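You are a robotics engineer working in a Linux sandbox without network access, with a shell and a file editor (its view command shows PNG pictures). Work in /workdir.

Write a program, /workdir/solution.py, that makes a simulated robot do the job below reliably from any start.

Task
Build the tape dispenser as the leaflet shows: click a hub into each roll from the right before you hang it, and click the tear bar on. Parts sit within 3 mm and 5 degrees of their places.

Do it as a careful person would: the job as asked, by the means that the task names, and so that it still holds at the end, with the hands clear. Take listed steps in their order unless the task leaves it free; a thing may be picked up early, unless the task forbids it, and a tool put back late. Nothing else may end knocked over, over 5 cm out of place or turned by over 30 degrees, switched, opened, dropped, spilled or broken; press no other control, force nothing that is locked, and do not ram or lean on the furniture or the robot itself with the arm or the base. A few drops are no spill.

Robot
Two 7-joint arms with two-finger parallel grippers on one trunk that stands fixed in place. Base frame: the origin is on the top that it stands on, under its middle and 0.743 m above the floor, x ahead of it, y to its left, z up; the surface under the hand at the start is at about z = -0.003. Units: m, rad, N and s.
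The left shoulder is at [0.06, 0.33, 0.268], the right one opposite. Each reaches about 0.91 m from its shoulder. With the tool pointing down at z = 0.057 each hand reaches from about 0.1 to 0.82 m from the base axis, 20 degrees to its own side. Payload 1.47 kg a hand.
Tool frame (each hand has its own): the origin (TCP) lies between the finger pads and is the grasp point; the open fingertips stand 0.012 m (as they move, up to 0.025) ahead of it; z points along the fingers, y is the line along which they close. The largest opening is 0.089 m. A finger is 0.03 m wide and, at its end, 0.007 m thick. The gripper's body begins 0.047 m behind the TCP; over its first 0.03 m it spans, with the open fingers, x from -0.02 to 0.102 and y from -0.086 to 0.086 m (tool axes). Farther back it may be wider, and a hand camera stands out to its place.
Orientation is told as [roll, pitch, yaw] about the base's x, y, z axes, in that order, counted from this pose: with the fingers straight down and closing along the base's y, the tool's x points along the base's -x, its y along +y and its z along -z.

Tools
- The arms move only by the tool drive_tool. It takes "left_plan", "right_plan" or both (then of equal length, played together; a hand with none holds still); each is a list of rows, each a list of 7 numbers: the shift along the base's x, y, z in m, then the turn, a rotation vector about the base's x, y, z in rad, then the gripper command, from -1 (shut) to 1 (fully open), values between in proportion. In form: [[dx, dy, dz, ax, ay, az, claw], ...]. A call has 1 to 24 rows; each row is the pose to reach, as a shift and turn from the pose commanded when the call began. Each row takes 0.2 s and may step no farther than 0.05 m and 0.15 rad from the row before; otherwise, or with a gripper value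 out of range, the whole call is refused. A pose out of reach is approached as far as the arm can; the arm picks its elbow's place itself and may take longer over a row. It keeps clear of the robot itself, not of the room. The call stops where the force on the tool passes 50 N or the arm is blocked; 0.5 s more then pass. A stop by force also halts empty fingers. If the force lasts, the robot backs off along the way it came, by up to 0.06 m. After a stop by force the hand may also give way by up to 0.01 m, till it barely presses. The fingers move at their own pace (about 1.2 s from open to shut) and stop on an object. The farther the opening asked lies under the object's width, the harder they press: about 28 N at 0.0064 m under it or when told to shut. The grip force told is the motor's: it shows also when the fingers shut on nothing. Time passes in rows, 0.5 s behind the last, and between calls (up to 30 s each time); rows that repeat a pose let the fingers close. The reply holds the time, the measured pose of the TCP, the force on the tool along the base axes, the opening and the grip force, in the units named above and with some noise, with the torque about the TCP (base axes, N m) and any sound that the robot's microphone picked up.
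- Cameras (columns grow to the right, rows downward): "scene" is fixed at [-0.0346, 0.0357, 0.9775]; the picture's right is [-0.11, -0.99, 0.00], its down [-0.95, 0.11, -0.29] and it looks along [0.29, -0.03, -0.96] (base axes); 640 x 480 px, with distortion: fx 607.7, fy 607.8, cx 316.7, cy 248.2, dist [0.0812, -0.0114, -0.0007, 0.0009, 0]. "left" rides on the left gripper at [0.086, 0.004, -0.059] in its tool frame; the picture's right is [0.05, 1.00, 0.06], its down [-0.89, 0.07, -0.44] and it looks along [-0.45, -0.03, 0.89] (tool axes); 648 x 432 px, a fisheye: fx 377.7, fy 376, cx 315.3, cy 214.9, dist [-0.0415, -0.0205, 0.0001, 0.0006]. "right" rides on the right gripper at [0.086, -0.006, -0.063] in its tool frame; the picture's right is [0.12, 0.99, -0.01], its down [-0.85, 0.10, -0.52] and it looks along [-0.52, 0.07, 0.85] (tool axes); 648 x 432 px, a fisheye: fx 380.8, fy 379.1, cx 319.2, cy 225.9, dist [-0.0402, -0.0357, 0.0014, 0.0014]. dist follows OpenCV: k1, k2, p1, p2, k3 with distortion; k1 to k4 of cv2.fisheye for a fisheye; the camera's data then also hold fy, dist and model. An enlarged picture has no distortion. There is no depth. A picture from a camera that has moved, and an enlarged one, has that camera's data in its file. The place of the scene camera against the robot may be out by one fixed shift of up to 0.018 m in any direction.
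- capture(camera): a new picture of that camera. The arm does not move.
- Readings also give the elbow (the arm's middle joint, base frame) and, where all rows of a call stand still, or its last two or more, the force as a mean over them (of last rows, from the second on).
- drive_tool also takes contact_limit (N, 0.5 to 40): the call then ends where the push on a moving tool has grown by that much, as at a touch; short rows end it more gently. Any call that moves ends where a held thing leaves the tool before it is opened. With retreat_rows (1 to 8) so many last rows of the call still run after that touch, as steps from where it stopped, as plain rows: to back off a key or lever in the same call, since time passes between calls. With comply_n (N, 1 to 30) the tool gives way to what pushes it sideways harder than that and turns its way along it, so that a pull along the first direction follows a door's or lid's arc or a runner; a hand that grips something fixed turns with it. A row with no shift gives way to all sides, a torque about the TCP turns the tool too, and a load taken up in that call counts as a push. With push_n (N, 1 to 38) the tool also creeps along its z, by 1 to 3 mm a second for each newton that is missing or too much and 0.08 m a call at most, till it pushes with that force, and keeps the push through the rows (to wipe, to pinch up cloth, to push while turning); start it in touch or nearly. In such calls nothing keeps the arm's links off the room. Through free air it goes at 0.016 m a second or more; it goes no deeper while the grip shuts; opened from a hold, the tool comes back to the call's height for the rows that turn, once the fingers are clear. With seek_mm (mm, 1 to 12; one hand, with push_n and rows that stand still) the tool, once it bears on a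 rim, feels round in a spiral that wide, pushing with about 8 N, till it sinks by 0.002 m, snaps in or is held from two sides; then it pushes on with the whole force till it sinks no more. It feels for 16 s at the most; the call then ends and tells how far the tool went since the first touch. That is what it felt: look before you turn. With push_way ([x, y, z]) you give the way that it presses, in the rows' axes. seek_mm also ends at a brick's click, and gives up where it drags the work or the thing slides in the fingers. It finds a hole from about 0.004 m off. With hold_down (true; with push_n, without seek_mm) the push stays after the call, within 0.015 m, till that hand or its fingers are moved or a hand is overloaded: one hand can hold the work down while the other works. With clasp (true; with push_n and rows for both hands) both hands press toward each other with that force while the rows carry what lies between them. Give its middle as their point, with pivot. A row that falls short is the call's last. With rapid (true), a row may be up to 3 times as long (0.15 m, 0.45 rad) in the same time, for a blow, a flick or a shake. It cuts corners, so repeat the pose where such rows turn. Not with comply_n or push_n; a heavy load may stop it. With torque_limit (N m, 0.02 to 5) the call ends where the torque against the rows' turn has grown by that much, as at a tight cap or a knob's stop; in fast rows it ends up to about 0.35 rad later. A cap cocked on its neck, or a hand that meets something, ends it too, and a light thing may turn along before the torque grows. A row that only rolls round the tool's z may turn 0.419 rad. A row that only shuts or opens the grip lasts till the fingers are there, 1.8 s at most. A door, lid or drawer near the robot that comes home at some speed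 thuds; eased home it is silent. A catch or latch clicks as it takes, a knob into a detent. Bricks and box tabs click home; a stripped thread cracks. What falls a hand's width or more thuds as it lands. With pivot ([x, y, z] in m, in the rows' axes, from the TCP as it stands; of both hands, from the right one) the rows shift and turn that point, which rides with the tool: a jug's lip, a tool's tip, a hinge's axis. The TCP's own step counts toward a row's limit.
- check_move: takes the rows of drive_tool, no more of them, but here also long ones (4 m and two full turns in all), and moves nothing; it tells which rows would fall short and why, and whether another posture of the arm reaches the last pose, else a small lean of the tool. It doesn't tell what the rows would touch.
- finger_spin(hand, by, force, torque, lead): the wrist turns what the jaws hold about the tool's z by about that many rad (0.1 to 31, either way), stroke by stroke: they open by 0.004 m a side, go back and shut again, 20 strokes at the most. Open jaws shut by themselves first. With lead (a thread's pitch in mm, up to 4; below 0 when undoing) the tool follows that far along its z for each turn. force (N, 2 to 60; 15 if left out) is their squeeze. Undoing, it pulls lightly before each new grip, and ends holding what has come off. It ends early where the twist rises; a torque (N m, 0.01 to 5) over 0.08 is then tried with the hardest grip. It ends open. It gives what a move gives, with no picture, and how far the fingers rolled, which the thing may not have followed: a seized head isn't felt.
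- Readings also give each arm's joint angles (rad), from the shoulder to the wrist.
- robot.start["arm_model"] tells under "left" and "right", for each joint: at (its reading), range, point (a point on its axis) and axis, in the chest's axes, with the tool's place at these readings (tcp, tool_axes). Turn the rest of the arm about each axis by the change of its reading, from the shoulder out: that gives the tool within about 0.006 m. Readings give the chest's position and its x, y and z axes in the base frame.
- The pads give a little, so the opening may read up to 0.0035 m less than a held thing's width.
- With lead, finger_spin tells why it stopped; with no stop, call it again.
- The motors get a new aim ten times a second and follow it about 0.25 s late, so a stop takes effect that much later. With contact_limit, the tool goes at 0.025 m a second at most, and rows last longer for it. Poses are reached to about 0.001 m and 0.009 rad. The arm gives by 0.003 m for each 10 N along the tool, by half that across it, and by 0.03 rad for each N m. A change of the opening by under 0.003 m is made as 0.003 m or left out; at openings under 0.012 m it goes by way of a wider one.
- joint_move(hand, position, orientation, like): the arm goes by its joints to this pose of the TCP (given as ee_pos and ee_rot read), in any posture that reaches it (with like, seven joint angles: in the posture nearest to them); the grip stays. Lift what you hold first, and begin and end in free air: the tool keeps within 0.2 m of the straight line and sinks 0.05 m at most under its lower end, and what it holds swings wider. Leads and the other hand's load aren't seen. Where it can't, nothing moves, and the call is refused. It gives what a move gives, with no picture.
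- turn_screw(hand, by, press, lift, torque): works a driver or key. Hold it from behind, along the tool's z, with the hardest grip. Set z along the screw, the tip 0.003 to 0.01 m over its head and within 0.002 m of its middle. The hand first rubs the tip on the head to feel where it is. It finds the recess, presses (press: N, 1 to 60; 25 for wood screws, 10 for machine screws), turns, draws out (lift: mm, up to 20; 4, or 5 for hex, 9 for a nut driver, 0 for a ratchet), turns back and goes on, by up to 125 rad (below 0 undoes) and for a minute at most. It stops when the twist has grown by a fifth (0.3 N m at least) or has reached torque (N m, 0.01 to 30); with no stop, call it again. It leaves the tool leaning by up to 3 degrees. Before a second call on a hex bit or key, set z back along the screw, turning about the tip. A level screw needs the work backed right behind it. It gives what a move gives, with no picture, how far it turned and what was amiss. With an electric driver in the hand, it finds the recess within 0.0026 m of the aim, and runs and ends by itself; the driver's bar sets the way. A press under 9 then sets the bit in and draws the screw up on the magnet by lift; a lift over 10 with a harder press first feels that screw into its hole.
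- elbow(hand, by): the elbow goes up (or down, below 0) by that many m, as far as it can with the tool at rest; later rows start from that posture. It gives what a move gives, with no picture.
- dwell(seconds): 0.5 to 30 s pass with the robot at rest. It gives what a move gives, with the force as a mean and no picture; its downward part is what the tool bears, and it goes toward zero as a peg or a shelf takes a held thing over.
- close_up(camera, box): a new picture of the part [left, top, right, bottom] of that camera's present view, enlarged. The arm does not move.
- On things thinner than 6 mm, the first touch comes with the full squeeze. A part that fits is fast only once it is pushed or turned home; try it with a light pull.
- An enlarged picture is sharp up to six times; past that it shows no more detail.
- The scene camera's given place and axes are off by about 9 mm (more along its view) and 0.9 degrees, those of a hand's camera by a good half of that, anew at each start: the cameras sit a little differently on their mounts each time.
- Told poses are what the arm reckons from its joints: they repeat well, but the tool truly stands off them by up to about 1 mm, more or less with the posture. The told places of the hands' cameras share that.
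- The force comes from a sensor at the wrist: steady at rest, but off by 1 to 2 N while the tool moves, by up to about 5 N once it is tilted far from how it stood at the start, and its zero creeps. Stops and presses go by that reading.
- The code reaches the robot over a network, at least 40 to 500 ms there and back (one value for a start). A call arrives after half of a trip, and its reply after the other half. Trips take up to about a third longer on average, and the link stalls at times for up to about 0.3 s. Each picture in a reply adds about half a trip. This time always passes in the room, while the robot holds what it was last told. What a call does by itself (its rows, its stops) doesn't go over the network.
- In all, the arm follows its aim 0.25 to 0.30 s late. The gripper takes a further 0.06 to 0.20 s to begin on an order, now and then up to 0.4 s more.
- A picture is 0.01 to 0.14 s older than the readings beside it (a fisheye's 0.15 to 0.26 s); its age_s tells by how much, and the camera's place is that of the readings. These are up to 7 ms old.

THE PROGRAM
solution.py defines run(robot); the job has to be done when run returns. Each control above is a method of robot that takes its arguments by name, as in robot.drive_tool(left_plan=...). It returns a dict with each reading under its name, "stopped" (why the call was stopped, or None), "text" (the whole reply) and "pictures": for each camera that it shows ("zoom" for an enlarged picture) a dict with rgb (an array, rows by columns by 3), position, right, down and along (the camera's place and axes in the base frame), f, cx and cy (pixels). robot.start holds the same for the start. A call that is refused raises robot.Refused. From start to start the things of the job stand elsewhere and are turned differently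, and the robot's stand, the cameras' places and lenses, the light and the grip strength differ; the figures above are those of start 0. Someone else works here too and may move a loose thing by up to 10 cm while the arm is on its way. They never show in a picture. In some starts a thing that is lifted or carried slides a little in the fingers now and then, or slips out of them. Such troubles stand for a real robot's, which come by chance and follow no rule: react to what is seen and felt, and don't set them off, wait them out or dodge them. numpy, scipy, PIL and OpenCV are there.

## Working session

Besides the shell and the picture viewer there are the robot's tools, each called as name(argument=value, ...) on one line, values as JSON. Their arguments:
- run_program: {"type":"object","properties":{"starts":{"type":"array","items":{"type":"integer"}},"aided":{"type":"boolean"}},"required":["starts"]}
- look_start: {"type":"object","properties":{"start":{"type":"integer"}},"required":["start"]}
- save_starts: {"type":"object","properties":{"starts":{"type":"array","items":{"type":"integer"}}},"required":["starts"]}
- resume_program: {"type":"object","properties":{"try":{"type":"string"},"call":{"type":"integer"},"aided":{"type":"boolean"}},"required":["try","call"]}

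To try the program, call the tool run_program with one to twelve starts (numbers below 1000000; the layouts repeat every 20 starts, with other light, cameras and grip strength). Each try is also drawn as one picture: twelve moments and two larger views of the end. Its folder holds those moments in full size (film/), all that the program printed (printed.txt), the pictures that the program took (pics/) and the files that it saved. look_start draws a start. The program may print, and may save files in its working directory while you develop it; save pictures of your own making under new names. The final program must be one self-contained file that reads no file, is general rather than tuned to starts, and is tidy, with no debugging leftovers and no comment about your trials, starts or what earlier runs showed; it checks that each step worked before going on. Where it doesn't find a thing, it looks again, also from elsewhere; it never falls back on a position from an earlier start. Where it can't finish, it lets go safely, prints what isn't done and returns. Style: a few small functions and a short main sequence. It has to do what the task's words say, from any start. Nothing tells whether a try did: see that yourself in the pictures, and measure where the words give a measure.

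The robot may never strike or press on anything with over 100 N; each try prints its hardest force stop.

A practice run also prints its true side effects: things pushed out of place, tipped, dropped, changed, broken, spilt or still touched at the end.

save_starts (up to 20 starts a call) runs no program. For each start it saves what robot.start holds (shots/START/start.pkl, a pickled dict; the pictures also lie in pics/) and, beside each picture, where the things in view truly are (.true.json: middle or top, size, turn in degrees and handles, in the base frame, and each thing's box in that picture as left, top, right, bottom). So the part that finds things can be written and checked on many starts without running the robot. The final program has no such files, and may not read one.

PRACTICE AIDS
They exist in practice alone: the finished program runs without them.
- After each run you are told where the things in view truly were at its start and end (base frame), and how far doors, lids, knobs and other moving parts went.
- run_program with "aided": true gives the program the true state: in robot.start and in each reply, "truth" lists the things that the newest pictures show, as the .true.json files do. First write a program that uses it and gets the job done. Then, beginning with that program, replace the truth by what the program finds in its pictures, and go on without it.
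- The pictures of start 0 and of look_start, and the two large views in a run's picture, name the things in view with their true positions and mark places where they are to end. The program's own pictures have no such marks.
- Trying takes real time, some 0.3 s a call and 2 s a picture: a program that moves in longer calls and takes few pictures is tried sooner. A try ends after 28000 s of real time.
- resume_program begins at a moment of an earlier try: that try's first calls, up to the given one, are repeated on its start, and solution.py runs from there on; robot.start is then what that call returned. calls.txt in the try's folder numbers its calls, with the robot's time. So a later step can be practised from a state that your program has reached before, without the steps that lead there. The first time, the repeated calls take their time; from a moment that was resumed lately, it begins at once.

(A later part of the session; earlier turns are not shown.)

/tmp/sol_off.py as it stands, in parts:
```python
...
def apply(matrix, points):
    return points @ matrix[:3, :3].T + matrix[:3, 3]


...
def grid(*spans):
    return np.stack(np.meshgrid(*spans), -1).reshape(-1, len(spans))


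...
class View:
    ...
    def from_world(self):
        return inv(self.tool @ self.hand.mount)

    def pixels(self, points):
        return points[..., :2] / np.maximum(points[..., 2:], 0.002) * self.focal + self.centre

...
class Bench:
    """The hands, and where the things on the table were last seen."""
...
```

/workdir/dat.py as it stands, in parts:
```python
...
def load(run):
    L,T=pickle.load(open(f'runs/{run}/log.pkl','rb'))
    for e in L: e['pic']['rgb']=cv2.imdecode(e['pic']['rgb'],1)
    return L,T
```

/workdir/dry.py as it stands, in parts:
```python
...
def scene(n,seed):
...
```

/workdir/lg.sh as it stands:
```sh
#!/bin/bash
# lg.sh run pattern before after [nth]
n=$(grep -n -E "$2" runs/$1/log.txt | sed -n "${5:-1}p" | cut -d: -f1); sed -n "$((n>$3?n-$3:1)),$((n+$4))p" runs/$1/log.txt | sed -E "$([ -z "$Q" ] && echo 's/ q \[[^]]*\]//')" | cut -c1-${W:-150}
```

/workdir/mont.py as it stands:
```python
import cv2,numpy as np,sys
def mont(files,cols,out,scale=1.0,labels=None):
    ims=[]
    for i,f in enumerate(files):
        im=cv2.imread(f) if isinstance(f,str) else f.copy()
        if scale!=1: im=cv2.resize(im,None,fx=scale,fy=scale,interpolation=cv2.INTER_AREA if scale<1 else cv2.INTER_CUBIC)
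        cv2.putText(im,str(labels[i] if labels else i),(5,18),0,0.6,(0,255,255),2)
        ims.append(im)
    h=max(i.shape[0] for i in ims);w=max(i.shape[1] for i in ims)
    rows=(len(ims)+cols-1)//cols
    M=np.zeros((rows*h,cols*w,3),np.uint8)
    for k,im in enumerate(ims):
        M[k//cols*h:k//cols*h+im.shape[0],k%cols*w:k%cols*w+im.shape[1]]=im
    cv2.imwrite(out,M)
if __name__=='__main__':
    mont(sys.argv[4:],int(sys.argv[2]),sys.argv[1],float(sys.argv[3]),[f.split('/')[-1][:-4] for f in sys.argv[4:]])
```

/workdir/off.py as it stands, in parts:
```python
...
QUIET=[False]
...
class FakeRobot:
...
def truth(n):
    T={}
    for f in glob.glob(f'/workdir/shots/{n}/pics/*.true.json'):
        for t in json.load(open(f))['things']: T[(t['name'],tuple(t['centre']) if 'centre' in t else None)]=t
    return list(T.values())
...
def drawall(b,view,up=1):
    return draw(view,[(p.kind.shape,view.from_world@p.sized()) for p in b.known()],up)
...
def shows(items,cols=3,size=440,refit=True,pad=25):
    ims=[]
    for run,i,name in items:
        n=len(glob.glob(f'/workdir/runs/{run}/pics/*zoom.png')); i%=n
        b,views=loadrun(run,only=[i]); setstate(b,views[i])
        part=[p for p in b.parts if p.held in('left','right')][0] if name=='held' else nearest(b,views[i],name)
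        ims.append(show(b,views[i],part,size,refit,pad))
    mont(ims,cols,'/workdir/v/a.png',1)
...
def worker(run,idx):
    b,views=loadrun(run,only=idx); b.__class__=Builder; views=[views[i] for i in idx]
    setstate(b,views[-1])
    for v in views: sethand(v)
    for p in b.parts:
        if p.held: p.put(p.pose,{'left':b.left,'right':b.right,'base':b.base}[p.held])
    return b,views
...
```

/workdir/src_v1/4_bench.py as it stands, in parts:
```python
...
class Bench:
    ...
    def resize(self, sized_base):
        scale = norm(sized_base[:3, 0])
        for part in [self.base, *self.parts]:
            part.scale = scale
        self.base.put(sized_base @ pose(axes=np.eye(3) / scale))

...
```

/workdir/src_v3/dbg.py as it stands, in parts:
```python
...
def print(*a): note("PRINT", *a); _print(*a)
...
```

```bash
cd /workdir && Q=1 W=260 ./lg.sh 031_start69 "PRINT Setback: the left" 10 16 2 | sed -E 's/left hand out of reach, approached as far as the arm can//'; python3 -c "
from off import *
b=Bench(FakeRobot(9)); print(b.left.shoulder,b.right.shoulder)
V=pickle.load(open('runs/031_start69/views.pkl','rb')); print(V[-1]['room'][:3])
shows([('031_start38',i,'held') for i in (31,33)]+[('031_start38',35,'plate')],3,480)"
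```

```text
  #377 l 809.9 [359.6 282.9 234.4] [0.004 1.31 1.58] F [-0.3, -1.1, -2.1] w 51.1 q [-2.6, 0.2, 2.0, 2.5, 0.9, 1.6, -2.4] 
chose 9.76 right [0.39 -0.08 0.375] [0.289 0.151 -0] 3.02
  #378 r 815.1 [371 64.8 281.5] [0.543 -0.785 0.913] F [-0.8, -0.6, -1.6] w 77 q [-0.1, -0.3, 0.7, 2.3, 1.3, 0.9, 1.8] 
  #379 r 818.8 [383.9 -20.1 344.1] [-0.309 -0.419 2.47] F [-0.6, 0.2, -1.5] w 77 q [-0.1, -0.3, 0.5, 2.1, 0.7, 1.3, 1.0] 
  #380 r 821.4 [390.5 -79.8 374.7] [-0.271 -0.185 3.05] F [0.1, 0.2, -1.3] w 77 q [-0.1, -0.3, 0.4, 1.9, 0.4, 1.5, 0.5] 
  #381 l 825.1 [273.4 104 201.4] [0.711 0.38 2.74] F [0.4, -0.2, -0.8] w 51.1 q [-2.4, 0.9, 2.8, 3.0, 0.7, 0.7, -0.5] 
  #382 elbow left [-0.076 0.464 0.497]
  #383 elbow left [-0.091 0.431 0.503]
  #384 l 831.4 [181.2 -87.9 166.4] [0.197 -0.124 -2.59] F [0.9, 0.3, 0.4] w 51.1 q [-1.8, 0.2, 3.0, 2.5, 0.1, 0.6, 1.8] 
  #385 l 833.5 [143.4 -167.5 152.7] [0 -0.004 -2.13] F [0.5, 0.5, 0.3] w 51.1 q [-1.3, -0.2, 2.7, 2.0, 0.1, 0.9, 2.3]  : row 6 (row 6: the arm would meet the other arm; short by 0.004 m and 0.017 rad)
PRINT Setback: the left hand did not arrive: out of reach.
  #386 r 835 [390.5 -79.8 374.7] [-0.271 -0.185 3.05] F [0.2, 0.2, -1.2] w 77 q [-0.1, -0.3, 0.4, 1.9, 0.4, 1.5, 0.5] 
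chose 2.33 left [0.09 -0.14 0.039] [0 -0 0] -2.11
  #387 l 836.9 [143.2 -166.4 152.5] [0.002 -0.004 -2.13] F [0.8, 0.6, 0.5] w 51.1 q [-1.3, -0.2, 2.7, 2.0, 0.1, 0.9, 2.3] 
chose 7.76 right [0.34 -0.08 0.375] [0.151 0.223 -0] 1.66
  #388 r 841.3 [340.8 -79.8 375.1] [0.206 -0.167 1.64] F [-0.2, 0.3, -1.4] w 77 q [-0.1, -0.3, 0.5, 1.9, 0.4, 1.7, 1.9] 
  #389 r 842.5 [340.8 -79.6 375.1] [0.204 -0.169 1.65] F [-0.2, 0.3, -1.4] w 77 q [-0.1, -0.3, 0.5, 1.9, 0.4, 1.7, 1.9] 
  #390 l 844.2 [143.2 -167.5 152.5] [0.002 -0.004 -2.13] F [0.6, 0.4, 0.4] w 51.1 q [-1.3, -0.2, 2.7, 2.0, 0.1, 0.9, 2.3] 
  view 89 left
confirm hub [0.853] [277] [0.047 0.306 0.074 4.95 6.08 -0.202]
  #392 l 845.8 [142.1 -166.2 152.2] [0.002 -0.004 -2.13] F [0.7, 0.4, 0.3] w 51.1 q [-1.3, -0.2, 2.7, 2.0, 0.1, 0.9, 2.3]  : row 1 (row 1: the arm would meet the other arm; short by 0.029 m and 0.0 rad)
PRINT Setback: the left hand did not arrive: out of reach.
  #393 r 847.2 [340.8 -79.6 375.1] [0.204 -0.169 1.65] F [-0.1, 0.2, -1.5] w 77 q [-0.1, -0.3, 0.5, 1.9, 0.4, 1.7, 1.9] 
chose 2.37 left [0.097 -0.137 0.038] [-0.042 0.423 0] -2.07
  #394 l 849.2 [142.1 -166.3 152.3] [0.002 -0.004 -2.13] F [0.6, 0.5, 0.5] w 51.1 q [-1.3, -0.2, 2.7, 2.0, 0.1, 0.9, 2.3] 
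chose 17.3 right [0.39 -0.01 0.375] [0.305 0.204 -0] -2.51
  #395 r 853.9 [375 -32.3 375.2] [-0.255 -0.22 3.13] F [-0.5, 0.4, -1.5] w 77 q [0.1, -0.2, 0.4, 1.8, 0.4, 1.5, 0.5] 
[0.06  0.33  0.268] [ 0.06  -0.33   0.268]
[[ 0.854  0.52   0.     0.478]
 [-0.52   0.854  0.    -0.064]
 [ 0.     0.     1.    -0.005]]
```

View /workdir/v/a.png

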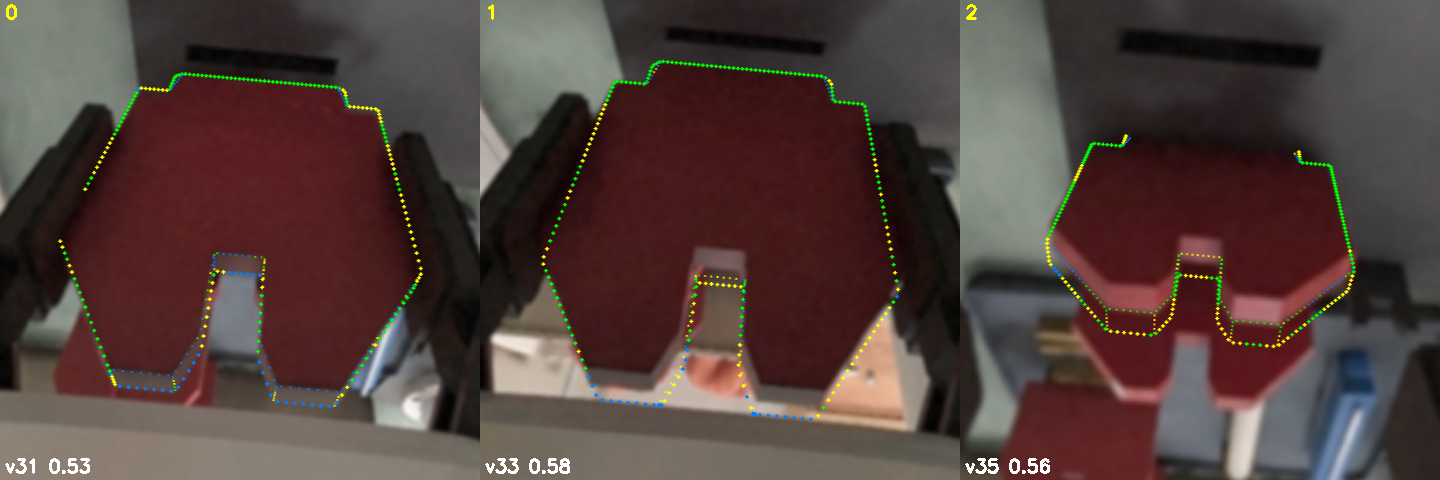

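```bash
cd /workdir && W=140 ./lg.sh 031_start38 "PRINT Setback" 52 0 1 | head -32 | grep -v "confirm base"; grep -h "^hold" runs/031*/log.txt runs/024*/log.txt | awk '{n=$2; i=3; if ($3 !~ /^[0-9]/) i=4; m=($i>$(i+1))?$i:$(i+1); b=int(m*10); c[n" "b]++} END {for (k in c) print k, c[k]}' | sort | tr '\n' ';'
```

```text
  #73 l 143.9 [362 228.8 41.4] [-0.002 0.002 1.62] F [-0.9, -0.1, 0.7] w 85.8 
  #74 l 145.3 [362.1 228.6 66.1] [-0.002 0.002 1.62] F [-0.3, -0.1, -0.6] w 85.8 
chose 0.001 left [0.341 -0.024 0.043] [-0.002 -0.003 0] 1.72
  #75 l 148.6 [340 -24.1 171] [-0.003 0.004 1.72] F [-0.4, -0.1, -0.8] w 85.8 
  view 28 right
  view 29 left
fits side plate [0.552]
fits side plate [0.57 0.462 0.567 0.388]
hold side plate 0.552 0.57 [0.299 -0.152 0.229] [-0.003 0.024 0.001] [0.108 -0.152 1.27]
compare [[0.383 0.85] [451 469] [-0.2 -0.3 0.1 -0.2 0.2 0.7]] [[0.236 0.543] [53 223] [-0.1 -0.3 0.1 -0.3 -3.6 -5]]
off [-1.04 -0.66 101.8] [-0.002 -0.026 -0.004]
  #78 l 150.8 [340.6 -23.5 170.9] [-0.002 -0.024 1.73] F [-0.2, 0.0, -0.6] w 85.8 
  #79 l 155.8 [339.9 -23.3 69] [-0.002 -0.024 1.73] F [-0.2, 0.1, -0.6] w 85.8 {'contact_limit': 8}
  view 30 right
  view 31 left
fits side plate [0.577]
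fits side plate [0.549 0.653 0.572 0.262]
hold side plate 0.577 0.653 [-6.83 0.097 -0.347] [0.003 0.21 0.007] [-6.41 0.125 0.87]
compare [[0.425 0.934] [329 372] [-0.1 -0.1 -0.3 -0.1 -0.7 0.3]] [[0.211 0.617] [57 225] [-0.1 -0 -0.2 -5.4 0.2 4.2]]
off [7.11 -1.02 1.75] [-0.002 -0.213 -0.005]
  #82 l 158.2 [341.4 -31.3 67.5] [-0.005 -0.237 1.74] F [-0.2, 0.1, -1.1] w 85.8 
  #83 l 159.2 [341.3 -31 67.5] [-0.004 -0.235 1.74] F [-0.4, 0.1, -1.0] w 85.8 {'contact_limit': 8}
  view 32 right
  view 33 left
fits side plate [0.579]
fits side plate [0.538 0.455 0.579 0.256]
hold side plate 0.579 0.579 [-0.384 0.016 0.298] [-0 0.002 -0.002] [-6.79 0.23 1.35]
compare [[0.477 0.831] [313 386] [-0.1 -0 -0.2 0.4 -0.8 -0.2]] [[0 0.578] [0 225] [0 0 -0.1 -1.4 0.6 0]]
off [0.034 -0.174 0.5] [-0 -0.006 0.004]
guide 7 10;guide 8 14;hub 4 4;hub 5 3;hub 6 12;hub 7 18;hub 8 16;hub 9 4;side 5 11;side 6 58;side 7 36;side 8 5;silver 7 4;silver 8 28;silver 9 14;tear 6 2;tear 7 12;tear 8 11;tear 9 4;yellow 6 4;yellow 7 12;yellow 8 36;yellow 9 14;
```

```bash
cd /workdir && python3 -c "
from off import *
b,views=worker('031_start38',[30,31])
mont([drawall(b,views[0]),drawall(b,views[1])],2,'v/a.png',1)"
```

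```text
(no output)
```

View /workdir/v/a.png

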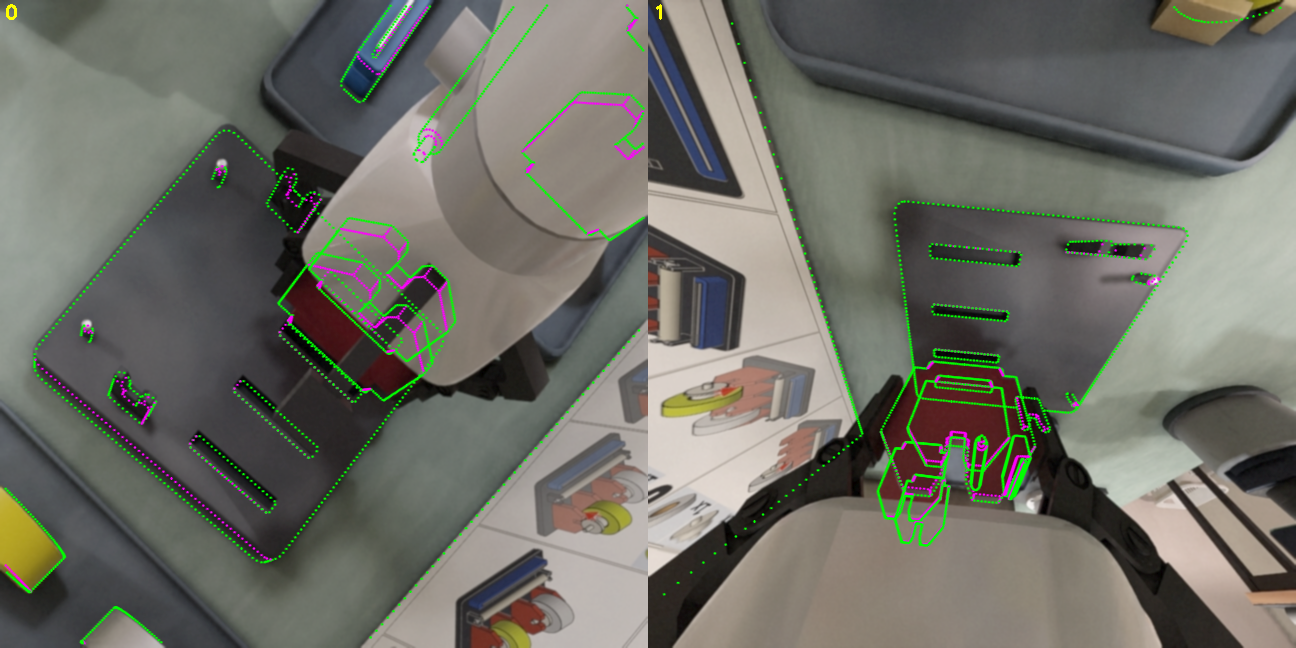

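```bash
cd /workdir && python3 -c "
from off import *
N={}
for n in range(20):
    for t in truth(n):
        N.setdefault(t['name'],[]).append(n)
print({k:len(set(v)) for k,v in N.items()})
ims=[cv2.resize(cv2.imread(glob.glob(f'shots/{n}/pics/*scene.png')[0]),(400,300),interpolation=cv2.INTER_AREA) for n in range(20)]
mont(ims,5,'v/a.png',1)
"; grep -n -E "^STEP|PRINT|^found|SHORT tear|SOUGHT|INSPECT (tear|silver)" runs/031_start34/log.txt | tail -32 | cut -c1-130
```

```text
{'tape dispenser base': 20, 'side plate': 20, 'guide roller': 20, 'silver reflective tape roll': 20, 'yellow reflective tape roll': 20, 'tear bar': 20, 'tape hub': 20, 'tape dispenser leaflet': 20, 'dispenser parts tray': 20, 'reflective tape tray': 19, 'small orange t-shirt': 10, 'ironing tub': 9}
332:SOUGHT side plate [-2.07 0.063 0.19]
342:STEP guide roller
399:STEP tear bar
443:SHORT tear bar [0.333 0.194 10.8]
445:SOUGHT tear bar [-14.5 -3.63 1.12]
468:INSPECT tear bar 0.261 0.286 [-0.37 -0.167 -0.468] 0.809
469:PRINT Setback: the tear bar does not sit in its place.
485:PRINT Setback: the tear bar is not where it was.
503:found tear bar [0.314 -0.138 0.011] [-0.142 0.1 0.985]
526:PRINT Setback: something is in the way of the tear bar.
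547:PRINT Setback: the tear bar is not where it was.
567:found tear bar [0.321 -0.136 0.026] [-0 0.005 1]
575:found yellow roll [0.238 -0.237 0.04] [0.005 0.001 1]
596:found silver roll [0.506 -0.094 0.034] [-0.106 -0.009 0.994]
604:found hub [0.222 -0.339 0.026] [0.005 -0.022 1]
719:PRINT Setback: the base is not where it was.
750:SHORT tear bar [0.129 0.322 1.22]
770:INSPECT tear bar 0.904 0.816 [0.331 -0.929 -0.398] 3.94
771:STEP hub of the yellow roll
795:found hub [0.334 -0.356 0.026] [-0.005 0.015 1]
908:STEP yellow roll
954:STEP hub of the silver roll
969:PRINT Setback: the silver roll is not where it was.
990:found silver roll [0.505 -0.037 0.029] [0.053 -0.018 0.998]
991:PRINT Setback: no hand gets there.
992:PRINT Setback: no hand gets there.
993:PRINT Setback: no hand gets there.
1008:found silver roll [0.353 -0.254 0.04] [-0.002 0.014 1]
1083:found hub [0.222 -0.336 0.025] [-0.008 0.005 1]
1196:STEP silver roll
1242:INSPECT silver roll 0.459 0.531 [0.426 0.498 0.108] 2.49
1243:PRINT The tape dispenser is built.
```

View /workdir/v/a.png

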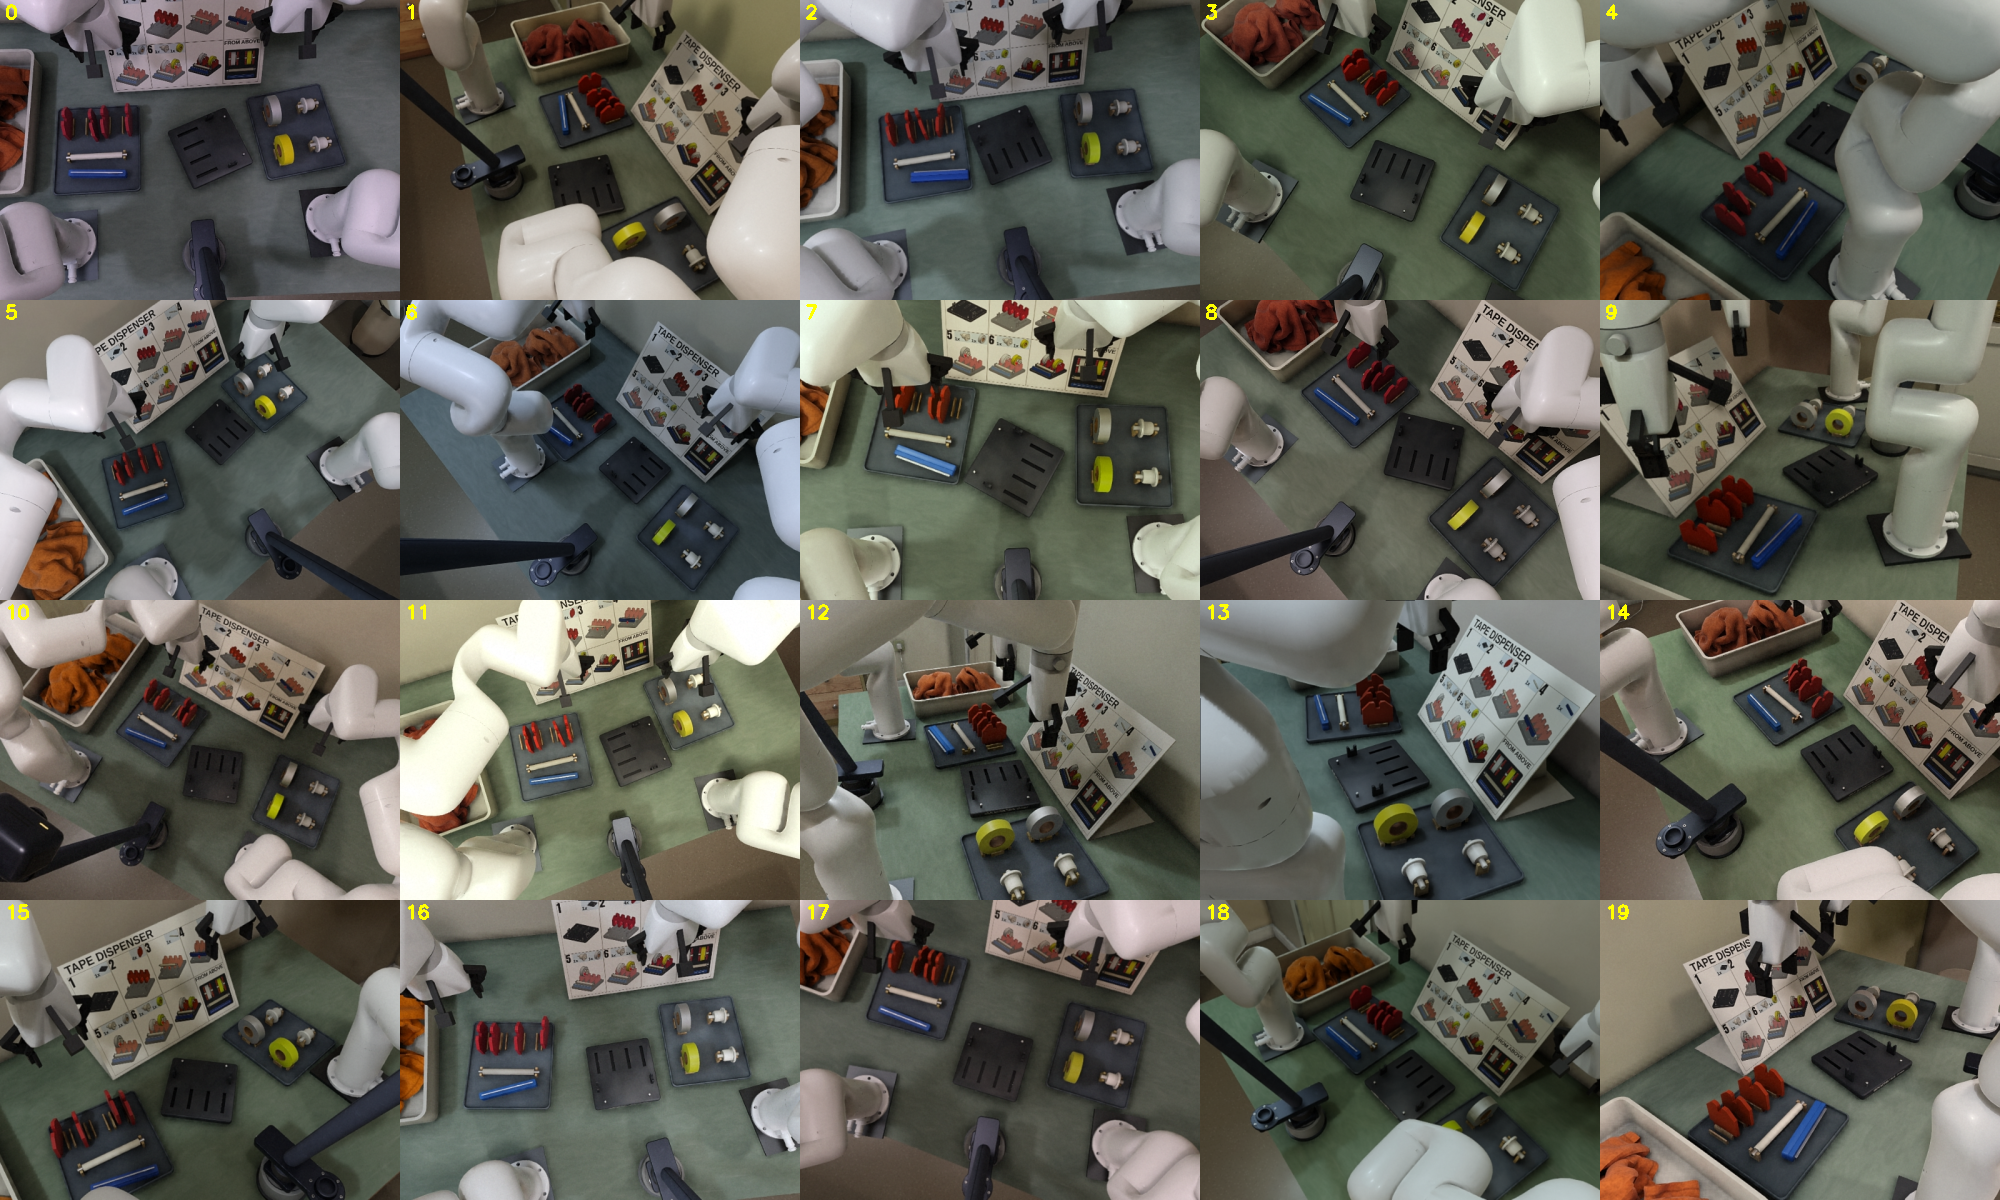

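```bash
cd /workdir && f=runs/031_start34/log.txt; sed -n '432,468p' $f | sed -E 's/ q \[[^]]*\]//' | grep -v "^P \|^fits" | cut -c1-140; echo ...; sed -n '576,596p;975,990p' $f | sed -E 's/ q \[[^]]*\]//' | cut -c1-90
```

```text
confirm base [0.827 0.695] [534 895] [-0.416 -0.427 1.24 0.281 -0.818 -1.41]
confirm base [0.834 0.286] [535 899] [0.369 -0.798 -0.39 -0.318 -0.08 -3.25]
confirm base [0.634 0.298] [643 824] [-0.682 0.092 0.352 0.001 -0.187 -7.12]
confirm base [0.281 0.231] [663 830] [-0.031 0.836 0.471 -0.806 -0.153 -2.28]
confirm base [0.82 0.235] [555 893] [-0.34 2.01 -0.354 -0.62 -0.448 -1.38]
compare [[0.714 0.419] [262 210] [0.4 0.1 -0.3 -0.1 -0.1 0.1]] [[0.756 0.77] [256 331] [-0.2 0.3 -0.7 -3.9 1.5 1]]
off [-0.191 0.323 -0.98] [0.004 0.008 -0.005]
  #216 l 382.7 [335.8 -133.5 59.3] [0.026 0.002 2.92] F [0.2, -0.2, 0.3] w 17.7 
  #217 l 383.9 [336.6 -134 59] [0.023 0.002 2.93] F [0.4, -0.2, 0.4] w 17.7 
KEYS {'stopped in row 7 (left hand)': "the force on the tool changed by as much as was asked; the commanded pose now lies on the row's line,
  #218 l 385.9 [336.9 -133.5 53.1] [0.023 0 2.93] F [-0.2, 0.5, 0.6] w 17.7 {'contact_limit': 8} stopped in row 7 (left hand): the force on 
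SHORT tear bar [0.333 0.194 10.8]
  #219 l 402.1 [321.5 -134.4 43.4] [0.011 0.003 2.86] F [-0.1, 1.2, 10.5] w 17.7 {'push_n': 10, 'seek_mm': 3, 'push_way': [0.001835120652233
SOUGHT tear bar [-14.5 -3.63 1.12]
  #220 l 403.1 [321.8 -134.6 43.4] [0.011 0.005 2.86] F [-0.6, 1.1, 13.7] w 17.7 
  #221 l 404.2 [322.1 -134.9 43.4] [0.01 0.005 2.86] F [-1.1, 4.0, 19.6] w 17.7 
KEYS {'heard': 'snap'}
  #222 l 405.2 [321.8 -134.5 42.5] [0.011 0.006 2.86] F [-3.1, 7.7, 24.6] w 17.7  heard: snap
CLICK True 14.1 0
  #223 l 406.4 [321.8 -134.4 42.5] [0.011 0.006 2.86] F [0.0, 1.3, 8.9] w 17.7 
  #224 l 408.5 [321.8 -134.4 42.5] [0.011 0.005 2.86] F [0.5, -0.4, 1.1] w 28.1 
  #225 l 410.1 [321.1 -130.6 107.1] [0.009 0.004 2.87] F [0.2, -0.6, 0.9] w 28.1 
  #226 l 412.3 [321.1 -130.7 106.9] [0.009 0.004 2.87] F [0.3, -0.5, 0.8] w 88.3 
  view 74 right
  view 75 left
confirm base [0.299 0.229] [1146 1390] [-0.186 -0.133 0.275 0.027 -0.156 19]
confirm base [0.256 0.143] [1172 1416] [1.01 0.837 0.157 0.194 0.04 -17.6]
confirm base [0.257 0.172] [1245 1385] [-0.323 -0.39 0.241 0.034 -0.546 -0.51]
confirm base [0.369 0.338] [1193 1358] [-0.555 -1.11 0.328 0.047 -0.334 -20]
confirm base [0.289 0.299] [1171 1422] [-0.922 0.681 -0.377 -0.013 -0.205 -17.7]
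compare [[0.351 0.264] [299 244] [0.1 -0.2 0.1 -0.1 -0.1 18.7]]
compare [[0.335 0.253] [268 285] [0.4 -0.1 0 -0.2 -0.3 0.2]] [[0.267 0.296] [322 331] [0.8 -0.1 -0.4 -13.2 4.4 3]]
INSPECT tear bar 0.261 0.286 [-0.37 -0.167 -0.468] 0.809
...
fits silver roll [0.589 0.606 0.471 0.481 0.393 0.489 0.591 0.365]
  view 90 right
confirm silver roll [0.546 0.663 0.468] [225 216 215] [2.03 0.304 -1.22 36.9 -48.3 21.5]
confirm silver roll [0.411 0.573 0.475] [297 276 271] [-2.24 -3.45 2.13 6.86 -61.2 -13.3]
confirm silver roll [0.544 0.652 0.451] [256 235 233] [4.21 1.34 -2.54 -7.39 -33 39.1]
confirm silver roll [0.365 0.344 0.195] [253 259 258] [3.74 2.62 -1.74 55.9 42.4 29.8]
confirm silver roll [0.36 0.31 0.202] [238 244 243] [4.99 2.75 -2.74 10.8 -8.74 15.6]
confirm silver roll [0.631 0.62 0.349] [196 201 188] [0.25 -0.466 -0.104 6.19 52.6 -12.7]
confirm silver roll [0.453 0.562 0.353] [270 233 238] [-4.5 -4.07 3.56 -66.7 -81.9 -25]
confirm silver roll [0.416 0.545 0.393] [266 232 243] [0.604 0.388 0.332 36.9 -120.6 33.8]
confirm silver roll [0.478 0.623 0.44] [205 206 192] [2.91 1.7 -1.85 -35.9 4.81 -11]
fits silver roll [0.471 0.481 0.393 0.591 0.414 0.347 0.594 0.434]
  view 91 right
confirm silver roll [0.713 0.372 0.359] [114 90 89] [2.27 -0.868 -2.03 6.4 -22 -13.9]
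confirm silver roll [0.685 0.51 0.327] [141 122 116] [-1.52 -0.464 1.1 -0.239 20.6 -57]
confirm silver roll [0.649 0.578 0.34] [134 111 110] [-0.724 -0.658 0.323 -8.77 28.4 -73.5
confirm silver roll [0.438 0.396 0.282] [108 68 68] [3.76 -3.96 0.776 -23.9 -27 -113]
confirm silver roll [0.312 0.56 0.538] [95 15 14] [2.44 1.41 -1.43 -59.2 20.6 -51.4]
confirm silver roll [0.319 0.378 0.198] [142 120 128] [0.16 -0.585 -0.524 9.75 21 16.9]
confirm silver roll [0.566 0.625 0.812] [172 92 94] [1.29 1.63 -1.6 65.3 -43.1 154.7]
found silver roll [0.506 -0.094 0.034] [-0.106 -0.009 0.994]
  #440 l 807.8 [289.7 219.8 374.4] [0.339 -0.164 -2.24] F [0.0, -0.4, 0.6] w 87.6 
  #441 elbow left [-0.139 0.419 0.471]
  #442 r 811.7 [440.1 -9.8 294.9] [0.201 0.073 -2.27] F [-0.1, -0.2, 0.5] w 34 
  view 132 right
fits silver roll [0.515 0.454 0.549 0.45 0.441 0.489 0.583 0.537]
  view 133 right
confirm silver roll [0.269 0.64 0.585] [171 183 182] [0.313 0.766 -1.11 -0.38 -1.29 -0.967
confirm silver roll [0.453 0.376 0.313] [159 263 266] [-0.538 0.354 5.03 -8.6 -31.8 -36.9]
confirm silver roll [0.333 0.327 0.329] [153 227 225] [0.361 -1.57 -0.775 -12.8 -3.21 27.3
confirm silver roll [0.27 0.61 0.469] [210 308 308] [-0.737 1.53 15.6 -42.9 -12.7 16.2]
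confirm silver roll [0.331 0.296 0.292] [169 255 269] [-3.01 -3.94 -0.76 -11.3 32.2 -29.8]
confirm silver roll [0.505 0.48 0.523] [169 270 176] [-1.19 1.53 5.93 23.5 -17.3 1.09]
confirm silver roll [0.337 0.611 0.654] [185 177 257] [0.845 -2.72 -6.26 -14.5 1.42 -1.94]
confirm silver roll [0.356 0.435 0.427] [196 183 181] [1.08 0.654 -1.76 25.3 3.89 2.71]
confirm silver roll [0.274 0.638 0.602] [196 183 273] [-0.49 3.89 7.51 6.29 -2.32 -0.834]
found silver roll [0.505 -0.037 0.029] [0.053 -0.018 0.998]
```

```bash
cd /workdir && grep -H "^INSPECT" runs/02[2-4]*/log.txt runs/031*/log.txt | sed 's/runs.//; s/.log.txt:INSPECT//' | sort -k4 -n | head -14; echo; grep -h -B3 "^SOUGHT" runs/02[2-4]*/log.txt runs/031*/log.txt | grep -E "^SHORT|^SOUGHT" | paste - - | cut -c1-120; grep -h "^SHORT" runs/02[2-4]*/log.txt runs/031*/log.txt | awk '{print $2}' | sort | uniq -c | tr '\n' ' '
```

```text
024_start21 yellow roll 0.128 0.152 [1.42 1.66 -0.819] 2.27
024_start21 yellow roll 0.172 0.205 [0.345 0.572 -0.643] 0.554
024_start21 yellow roll 0.185 0.167 [-0.226 -0.488 0.834] 0.851
031_start38 side plate 0.239 0.487 [-6.75 0.45 6.42] 7.72
031_start34 tear bar 0.261 0.286 [-0.37 -0.167 -0.468] 0.809
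031_start34 silver roll 0.459 0.531 [0.426 0.498 0.108] 2.49
031_start32 yellow roll 0.469 0.659 [-1.35 0.137 0.117] 0.46
031_start32 silver roll 0.477 0.682 [2.07 0.725 1.02] 0.642
024_start26 yellow roll 0.551 0.789 [-0.592 -0.991 -0.079] 0.183
031_start34 side plate 0.557 0.683 [-0.792 -0.179 0.654] 0.726
031_start34 yellow roll 0.605 0.664 [0.89 0.386 0.299] 0.389
024_start24 guide roller 0.621 0.648 [0.386 -0.073 0.267] 0.226
031_start69 silver roll 0.64 0.725 [-0.229 -0.701 0.052] 0.592
031_start35 silver roll 0.647 0.706 [-0.717 -0.143 0.013] 0.432

SHORT side plate [-0.909 0.811 10.3]	SOUGHT side plate [2.23 -0.155 -0.793]
SHORT side plate [-0.814 1.45 11.2]	SOUGHT side plate [-2.63 -0.553 0.026]
SHORT yellow roll [-0.729 -0.905 27.6]	SOUGHT yellow roll [-0.565 -3.78 15.1]
SHORT yellow roll [-1.04 -1.18 27.9]	SOUGHT yellow roll [-0.469 -2.99 13.8]
SHORT yellow roll [-0.404 -0.14 10.4]	SOUGHT yellow roll [-4.94 -0.274 -2.15]
SHORT side plate [-0.918 -0.276 7.01]	SOUGHT side plate [0.374 1.06 -1.4]
SHORT side plate [-0.426 -0.357 7.8]	SOUGHT side plate [-0.233 -0.355 -0.8]
SHORT side plate [-0.1 -0.43 11.1]	SOUGHT side plate [1.81 0.091 2.08]
SHORT side plate [0.186 0.544 9.63]	SOUGHT side plate [-1.81 0.424 -0.563]
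SHORT side plate [0.2 -0.368 10.5]	SOUGHT side plate [-2.08 0.395 0.168]
SHORT side plate [-0.396 0.267 10.5]	SOUGHT side plate [2.46 0.393 0.596]
SHORT side plate [-0.101 0.787 9.7]	SOUGHT side plate [-0.941 -0.241 -1]
SHORT tear bar [-0.191 -0.144 11.3]	SOUGHT tear bar [0.1 -1.47 0.977]
SHORT side plate [0.35 -0.86 11.6]	SOUGHT side plate [-2.13 -0.373 0.309]
SHORT side plate [0.081 -0.223 11.6]	SOUGHT side plate [-2.05 -0.167 -0.002]
SHORT side plate [0.138 -0.089 10.9]	SOUGHT side plate [-2.07 0.063 0.19]
SHORT tear bar [0.333 0.194 10.8]	SOUGHT tear bar [-14.5 -3.63 1.12]
SHORT side plate [0.546 0.15 10.9]	SOUGHT side plate [1.48 -0.248 4.58]
SHORT side plate [0.089 0.085 10.9]	SOUGHT side plate [-1.2 -0.858 -0.446]
SHORT side plate [0.527 0.513 11.1]	SOUGHT side plate [-1.25 -0.136 -0.556]
SHORT tear bar [-0.524 0.846 12.7]	SOUGHT tear bar [0.594 0.269 3.05]
SHORT silver roll [-0.135 -0.555 12.8]	SOUGHT silver roll [1.34 -3.56 12.1]
SHORT silver roll [0.19 -0.607 13.4]	SOUGHT silver roll [2.06 -2.49 12.3]
SHORT side plate [0.278 1.06 9.78]	SOUGHT side plate [-0.84 -0.511 -0.524]
SHORT side plate [-0.635 0.507 7.84]	SOUGHT side plate [-0.406 -0.309 -0.566]
SHORT hub [18.4 -0.338 0.025]	SOUGHT hub [-2.65 0.706 -3.85]
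     12 guide      25 hub      49 side      12 silver      12 tear      15 yellow 
```

```bash
cd /workdir && grep -h "^fits leaflet" runs/02[2-4]*/log.txt runs/031*/log.txt | cut -c13- | tr '\n' ' '; echo; grep -h -m2 "^fits base" runs/024*/log.txt runs/031*/log.txt | cut -c10- | tr '\n' ' '; echo; grep -h "^leaflet" runs/02[2-4]*/log.txt runs/031*/log.txt | cut -c8- | tr '\n' ';'; echo;  grep -h "^calibrate" runs/024*/log.txt runs/031*/log.txt | cut -d' ' -f3-6 | tr '\n' ' '; cat dry.py
```

```text
 [0.954 0.731 0.351 0.265 0.586 0.497]  [0.839 0.65 0.655 0.553 0.248 0.301]  [0.903 0.638 0.585 0.527 0.304 0.529]  [0.902 0.548 0.254 0.618 0.385 0.343]  [0.88 0.618 0.608 0.273 0.359 0.5]  [0.898 0.567 0.27 0.601 0.301 0.213]  [0.879 0.301 0.556 0.578 0.426 0.508]  [0.556 0.489 0.509 0.272 0.457 0.465]  [0.827 0.571 0.288 0.515 0.444 0.238]  [0.928 0.285 0.657 0.62 0.519 0.322]  [0.873 0.609 0.277 0.456 0.533 0.306]  [0.924 0.68 0.594 0.49 0.355 0.358]  [0.928 0.604 0.215 0.585 0.56 0.481] 
 [0.767 0.442 0.468 0.264 0.416 0.258]  [0.766]  [0.862 0.482 0.428 0.473 0.422 0.474]  [0.865]  [0.867 0.418 0.415 0.434 0.392 0.394]  [0.867]  [0.791 0.32 0.427 0.328 0.455 0.463]  [0.792]  [0.849 0.543 0.35 0.369 0.35 0.55]  [0.848]  [0.698 0.386 0.381 0.349 0.272 0.412]  [0.697]  [0.808 0.447 0.453 0.449 0.43 0.457]  [0.81]  [0.939 0.554 0.485 0.527 0.525 0.462]  [0.94]  [0.831 0.467 0.361 0.349 0.456 0.426]  [0.833]  [0.904 0.512 0.445 0.488 0.361 0.491]  [0.904]  [0.728 0.396 0.357 0.29 0.313 0.411]  [0.727]  [0.739 0.36 0.411 0.425 0.405 0.359]  [0.728] 
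 0.529 0.231; 0 0.52; 0 0.588; 0 0.697; 0 0.552; 0 0.629; 0 0.615; 0.516 0.294; 0 0.561; 0 0.584; 0.593 0; 0 0.57;
[0.899 0.516 0.51 0.456] [0.928 0.588 0.449 0.91] [0.943 0.944 0.609 0.577] [0.928 0.919 0.599 0.615] [0.924 0.79 0.864 0.597] [0.909 0.536 0.64 0.589] [0.889 0.903 0.451 0.874] [0.923 0.868 0.526 0.529] [0.942 0.577 0.62 0.329] [0.942 0.879 0.639 0.567] [0.892 0.582 0.536 0.879] [0.911 0.573 0.439 0.395] [0.938 0.618 0.589 0.702] [0.94 0.581 0.514 0.548] [0.941 0.94 0.63 0.554] [0.922 0.864 0.532 0.856] [0.946 0.939 0.622 0.579] [0.941 0.935 0.633 0.596] [0.946 0.947 0.952 0.497] [0.951 0.609 0.521 0.591] [0.922 0.915 0.603 0.608] [0.914 0.548 0.551 0.358] [0.912 0.84 0.34 0.612] [0.955 0.953 0.348 0.332] [0.897 0.932 0.38 0.576] [0.877 0.405 0.564 0.524] """kinematics-only dry run of the planner"""
from off import *
from multiprocessing import Pool
class Refused(Exception): pass
class DryRobot:
    Refused=Refused
    def __init__(s,n):
        s.start=dict(FakeRobot(n).start); s.state={k:v for k,v in s.start.items() if k.startswith(('left','right'))}; s.state.update(stopped=None,text=''); s.rows=[]; s.calls=0; s.step='survey'
    def set(s,h,T):
        e,_,q=h.arm(T); s.state=dict(s.state)
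        s.state.update({h.name+'_ee_pos':T[:3,3],h.name+'_ee_rot':Rotation.from_matrix(T[:3,:3]@DOWN).as_euler('xyz'),h.name+'_elbow':e,h.name+'_joint angles':[0]*6+[q]})
    def drive_tool(s,**k):
        h=s.b.left if 'left_plan' in k else s.b.right; s.calls+=1
        for r in k[h.name+'_plan']:
            T=pose(h.aim[:3,3]+r[:3],turn(r[3:6])@h.aim[:3,:3])
            if s.b.room is not None: s.rows.append((s.step,s.calls,h,T,h.mate.aim,s.where(),h.opening))
        s.set(h,T); s.state[h.name+'_width']=(r[6]+1)/2*WIDE_OPEN if r[6]>-1 else h.width
        return s.state
    def where(s):
        f=sys._getframe(); n=[]
        while f: n.append(f.f_code.co_name); f=f.f_back
        return '/'.join(x for x in n[::-1] if x in('park','meet','pick','insert','withdraw','hand_over','finish','survey'))
class Dry(Builder):
    def survey(b):
        for hand in b.hands:
            T=pose((0.36,hand.side*.26,.3),turn(Y*.4)@turn(Z*hand.side*.26)@DOWN); b.left.robot.set(hand,T); hand.aim=T
        for hand in b.hands: hand.reply=hand.robot.state
        for hand in b.hands: b.travel(hand, b.vantage(hand, apply(b.room, np.array([-0.26, 0.27 * hand.side, 0]))))
        return b.order
    def sight(b,*a): pass
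    def compare(b,*a): pass
    def look_at(b,*a): return []
    def inspect(b,*a): pass
    def review(b,*a): pass
    def press(b,h,*a): h.snapped=True; return True
    def grasp(b,hand,part,grip): b.log.append(hand.name[0].upper()+part.name.split()[-1][:3]+str(round(grip.width))); hand.width=grip.width*b.unit; super().grasp(hand,part,grip)
    def choose(b,options):
        r=super().choose(options); b.costs.append((b.left.robot.step,round(cheapest(options),1))); return r
Hand.portrait=lambda *a:None
Part.lose=lambda p:p.put(p.pose if p.carrier is None else raised(p.pose,.02))
def scene(n,seed):
    rng=np.random.default_rng(seed*20+n); R=DryRobot(n); b=R.b=Dry(R); b.costs=[]; b.log=[]; T=truth(n); sc=true_scale(T)
    W=pose() if not seed else pose((.3+rng.uniform(-.02,.02),rng.uniform(-.04,.04),0),turn(Z*rng.uniform(-.12,.12)))@pose((-.3,0,0))
    P=lambda t,d=0,dz=0: W@pose(np.array(t['centre'])+dz*Z,turn(Z*np.radians(t['yaw']+d)))
    get=lambda k:[t for t in T if k in t['name'] and 'tray' not in t['name']]
    for p in [b.base,*b.parts]: p.scale=sc
    ba=get('base')[0]; b.base.put(P(ba,0 if not seed else rng.uniform(0,360),ba['foot_top_z'][0]+.018*sc-ba['centre'][2]))
    b.leaflet.put(P(get('leaflet')[0])@pose(axes=turn(X*pi/3)))
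    room = pose(b.leaflet.pose[:3, 3], turn(swing(Y, b.leaflet.pose[:3, 0] * (-1, -1, 0))))
    b.room = room @ pose(apply(inv(room) @ b.base.sized(), -BASE_HEIGHT * MM * Z) * (0, 1, 1))
    for kind,k in ((PLATE,'plate'),(BAR,'bar'),(ROLLER,'roller'),(YELLOW,'yellow'),(SILVER,'silver'),(HUB,'hub')):
        for p,t in zip(b.spare(kind),get(k)):
            Q=P(t,90*kind.round)
            if kind is HUB and Q[:3,0]@b.room[:3,1]<0: Q=Q@HALF_TURN
            if kind is BAR and t['tilt']>45: Q=Q@pose(axes=turn(X*pi/2*rng.choice([1,-1])))
            p.put(Q)
    b.order=[YELLOW,SILVER][::rng.choice([1,-1])]
    return b
def cupboard(b,h,T):
    e,w,_=h.arm(T); ax=direction(np.cross(e-h.shoulder,w-e))
    pts=apply(inv(b.room),np.vstack([e+.065*ax,e-.065*ax,np.linspace(e,w,5),apply(T,np.linspace(-.1*Z,-.3*Z,4))]))
    return norm(np.c_[excess(-.2,pts[:,0]),excess(pts[:,1],-.59),excess(.355,pts[:,2])],axis=1).min()-.05
def one(a,full=False):
    n,seed=a; QUIET[0]=not full; b=scene(n,seed); R=b.left.robot; out=[]; t0=time.time()
    S.Builder=lambda r:b
    def nt(*a):
        if a[0]=='STEP': R.step=a[1]
        if full: print(*[fmt(x) for x in a])
    S.note=nt; S.print=lambda *a: out.append(R.step+':'+' '.join(a))
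    S.run(R); w={}
    for step,c,h,T,M,where,op in R.rows:
        e,wr,q=h.arm(T); dense=lambda h,T:np.vstack([np.linspace(h.shoulder,h.arm(T)[0],6),np.linspace(*h.arm(T)[:2],8),apply(T,np.linspace(-.1*Z,-.3*Z,5))])
        g=apply(T,gripper(round(op/MM)).points[::3])
        m=dict(cup=cupboard(b,h,T),stretch=norm(wr-h.shoulder),q7=3.14-abs(q),arms=cdist(dense(h,T),dense(h.mate,M)).min(),own=cdist([h.shoulder[:2]],g[:,:2]).min(),oth=cdist([h.mate.shoulder[:2]],g[:,:2]).min(),
               pole=norm(g[g[:,2]<.15,:2],axis=1).min(initial=1),leaf=LEAFLET.shape.distance(apply(inv(b.leaflet.pose),g)))
        for k,v in m.items():
            if k not in w or v<w[k][0]: w[k]=(v,step,h.name[0],where,c)
    lim=dict(cup=.015,stretch=.14,q7=.15,arms=.15,own=.078,oth=.09,leaf=.012,pole=.075)
    s=f"{n}/{seed} rows {len(R.rows)} {time.time()-t0:.0f}s {' '.join(x for x in b.log[5:] if 'bar' not in x)} "+' '.join(f"{st[-12:]}={c}" for st,c in b.costs if c>5)+''.join(f"\n   {n}/{seed} {k} {v[0]:.3f} {v[1:]}" for k,v in w.items() if v[0]<lim[k])
    s+=''.join('\n   !! '+o[:110] for o in dict.fromkeys(out) if 'is built' not in o)
    return (s,b) if full else s
if __name__=='__main__':
    seeds=eval(sys.argv[1]) if len(sys.argv)>1 else [0]; ns=eval(sys.argv[2]) if len(sys.argv)>2 else range(20)
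    with Pool(os.cpu_count()) as p:
        for s in p.imap(one,[(n,s) for s in seeds for n in ns]): print(s)
```

```bash
cd /workdir && cat > t8.py <<'E'
from off import *
QUIET[0]=True
ims=[]
for run in ['031_start34','031_start41','024_start21','031_start32','031_start38','023_start3']:
    V=pickle.load(open(f'runs/{run}/views.pkl','rb'))
    k=[i for i,v in enumerate(V) if v['room'] is not None][0]
    idx=list(range(k-6,k+2))
    b,views=worker(run,idx)
    P=grid(np.arange(0.105,0.21,0.0007),np.arange(0.0,-0.147,-0.0007),[0])
    for v in views:
        px=v.pixels(apply(v.from_world@b.leaflet.pose,P)).reshape(210,150,2)
        im=cv2.remap(v.image*v.hand.balance,np.float32(px),None,cv2.INTER_LINEAR)
        im=np.uint8(np.clip(im,0,255))[...,::-1].copy()
        for x in (.128,.172): cv2.rectangle(im,(int((x-.012-.105)/.0007),int((.065-.016)/.0007)),(int((x+.012-.105)/.0007),int((.065+.016)/.0007)),(0,255,0),1)
        ims.append(im)
mont(ims,8,'v/a.png',1)
E
python3 t8.py
```

```text
Traceback (most recent call last):
  File "/workdir/t8.py", line 6, in <module>
    k=[i for i,v in enumerate(V) if v['room'] is not None][0]
      ~~~~~~~~~~~~~~~~~~~~~~~~~~~~~~~~~~~~~~~~~~~~~~~~~~~~^^^
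IndexError: list index out of range
```

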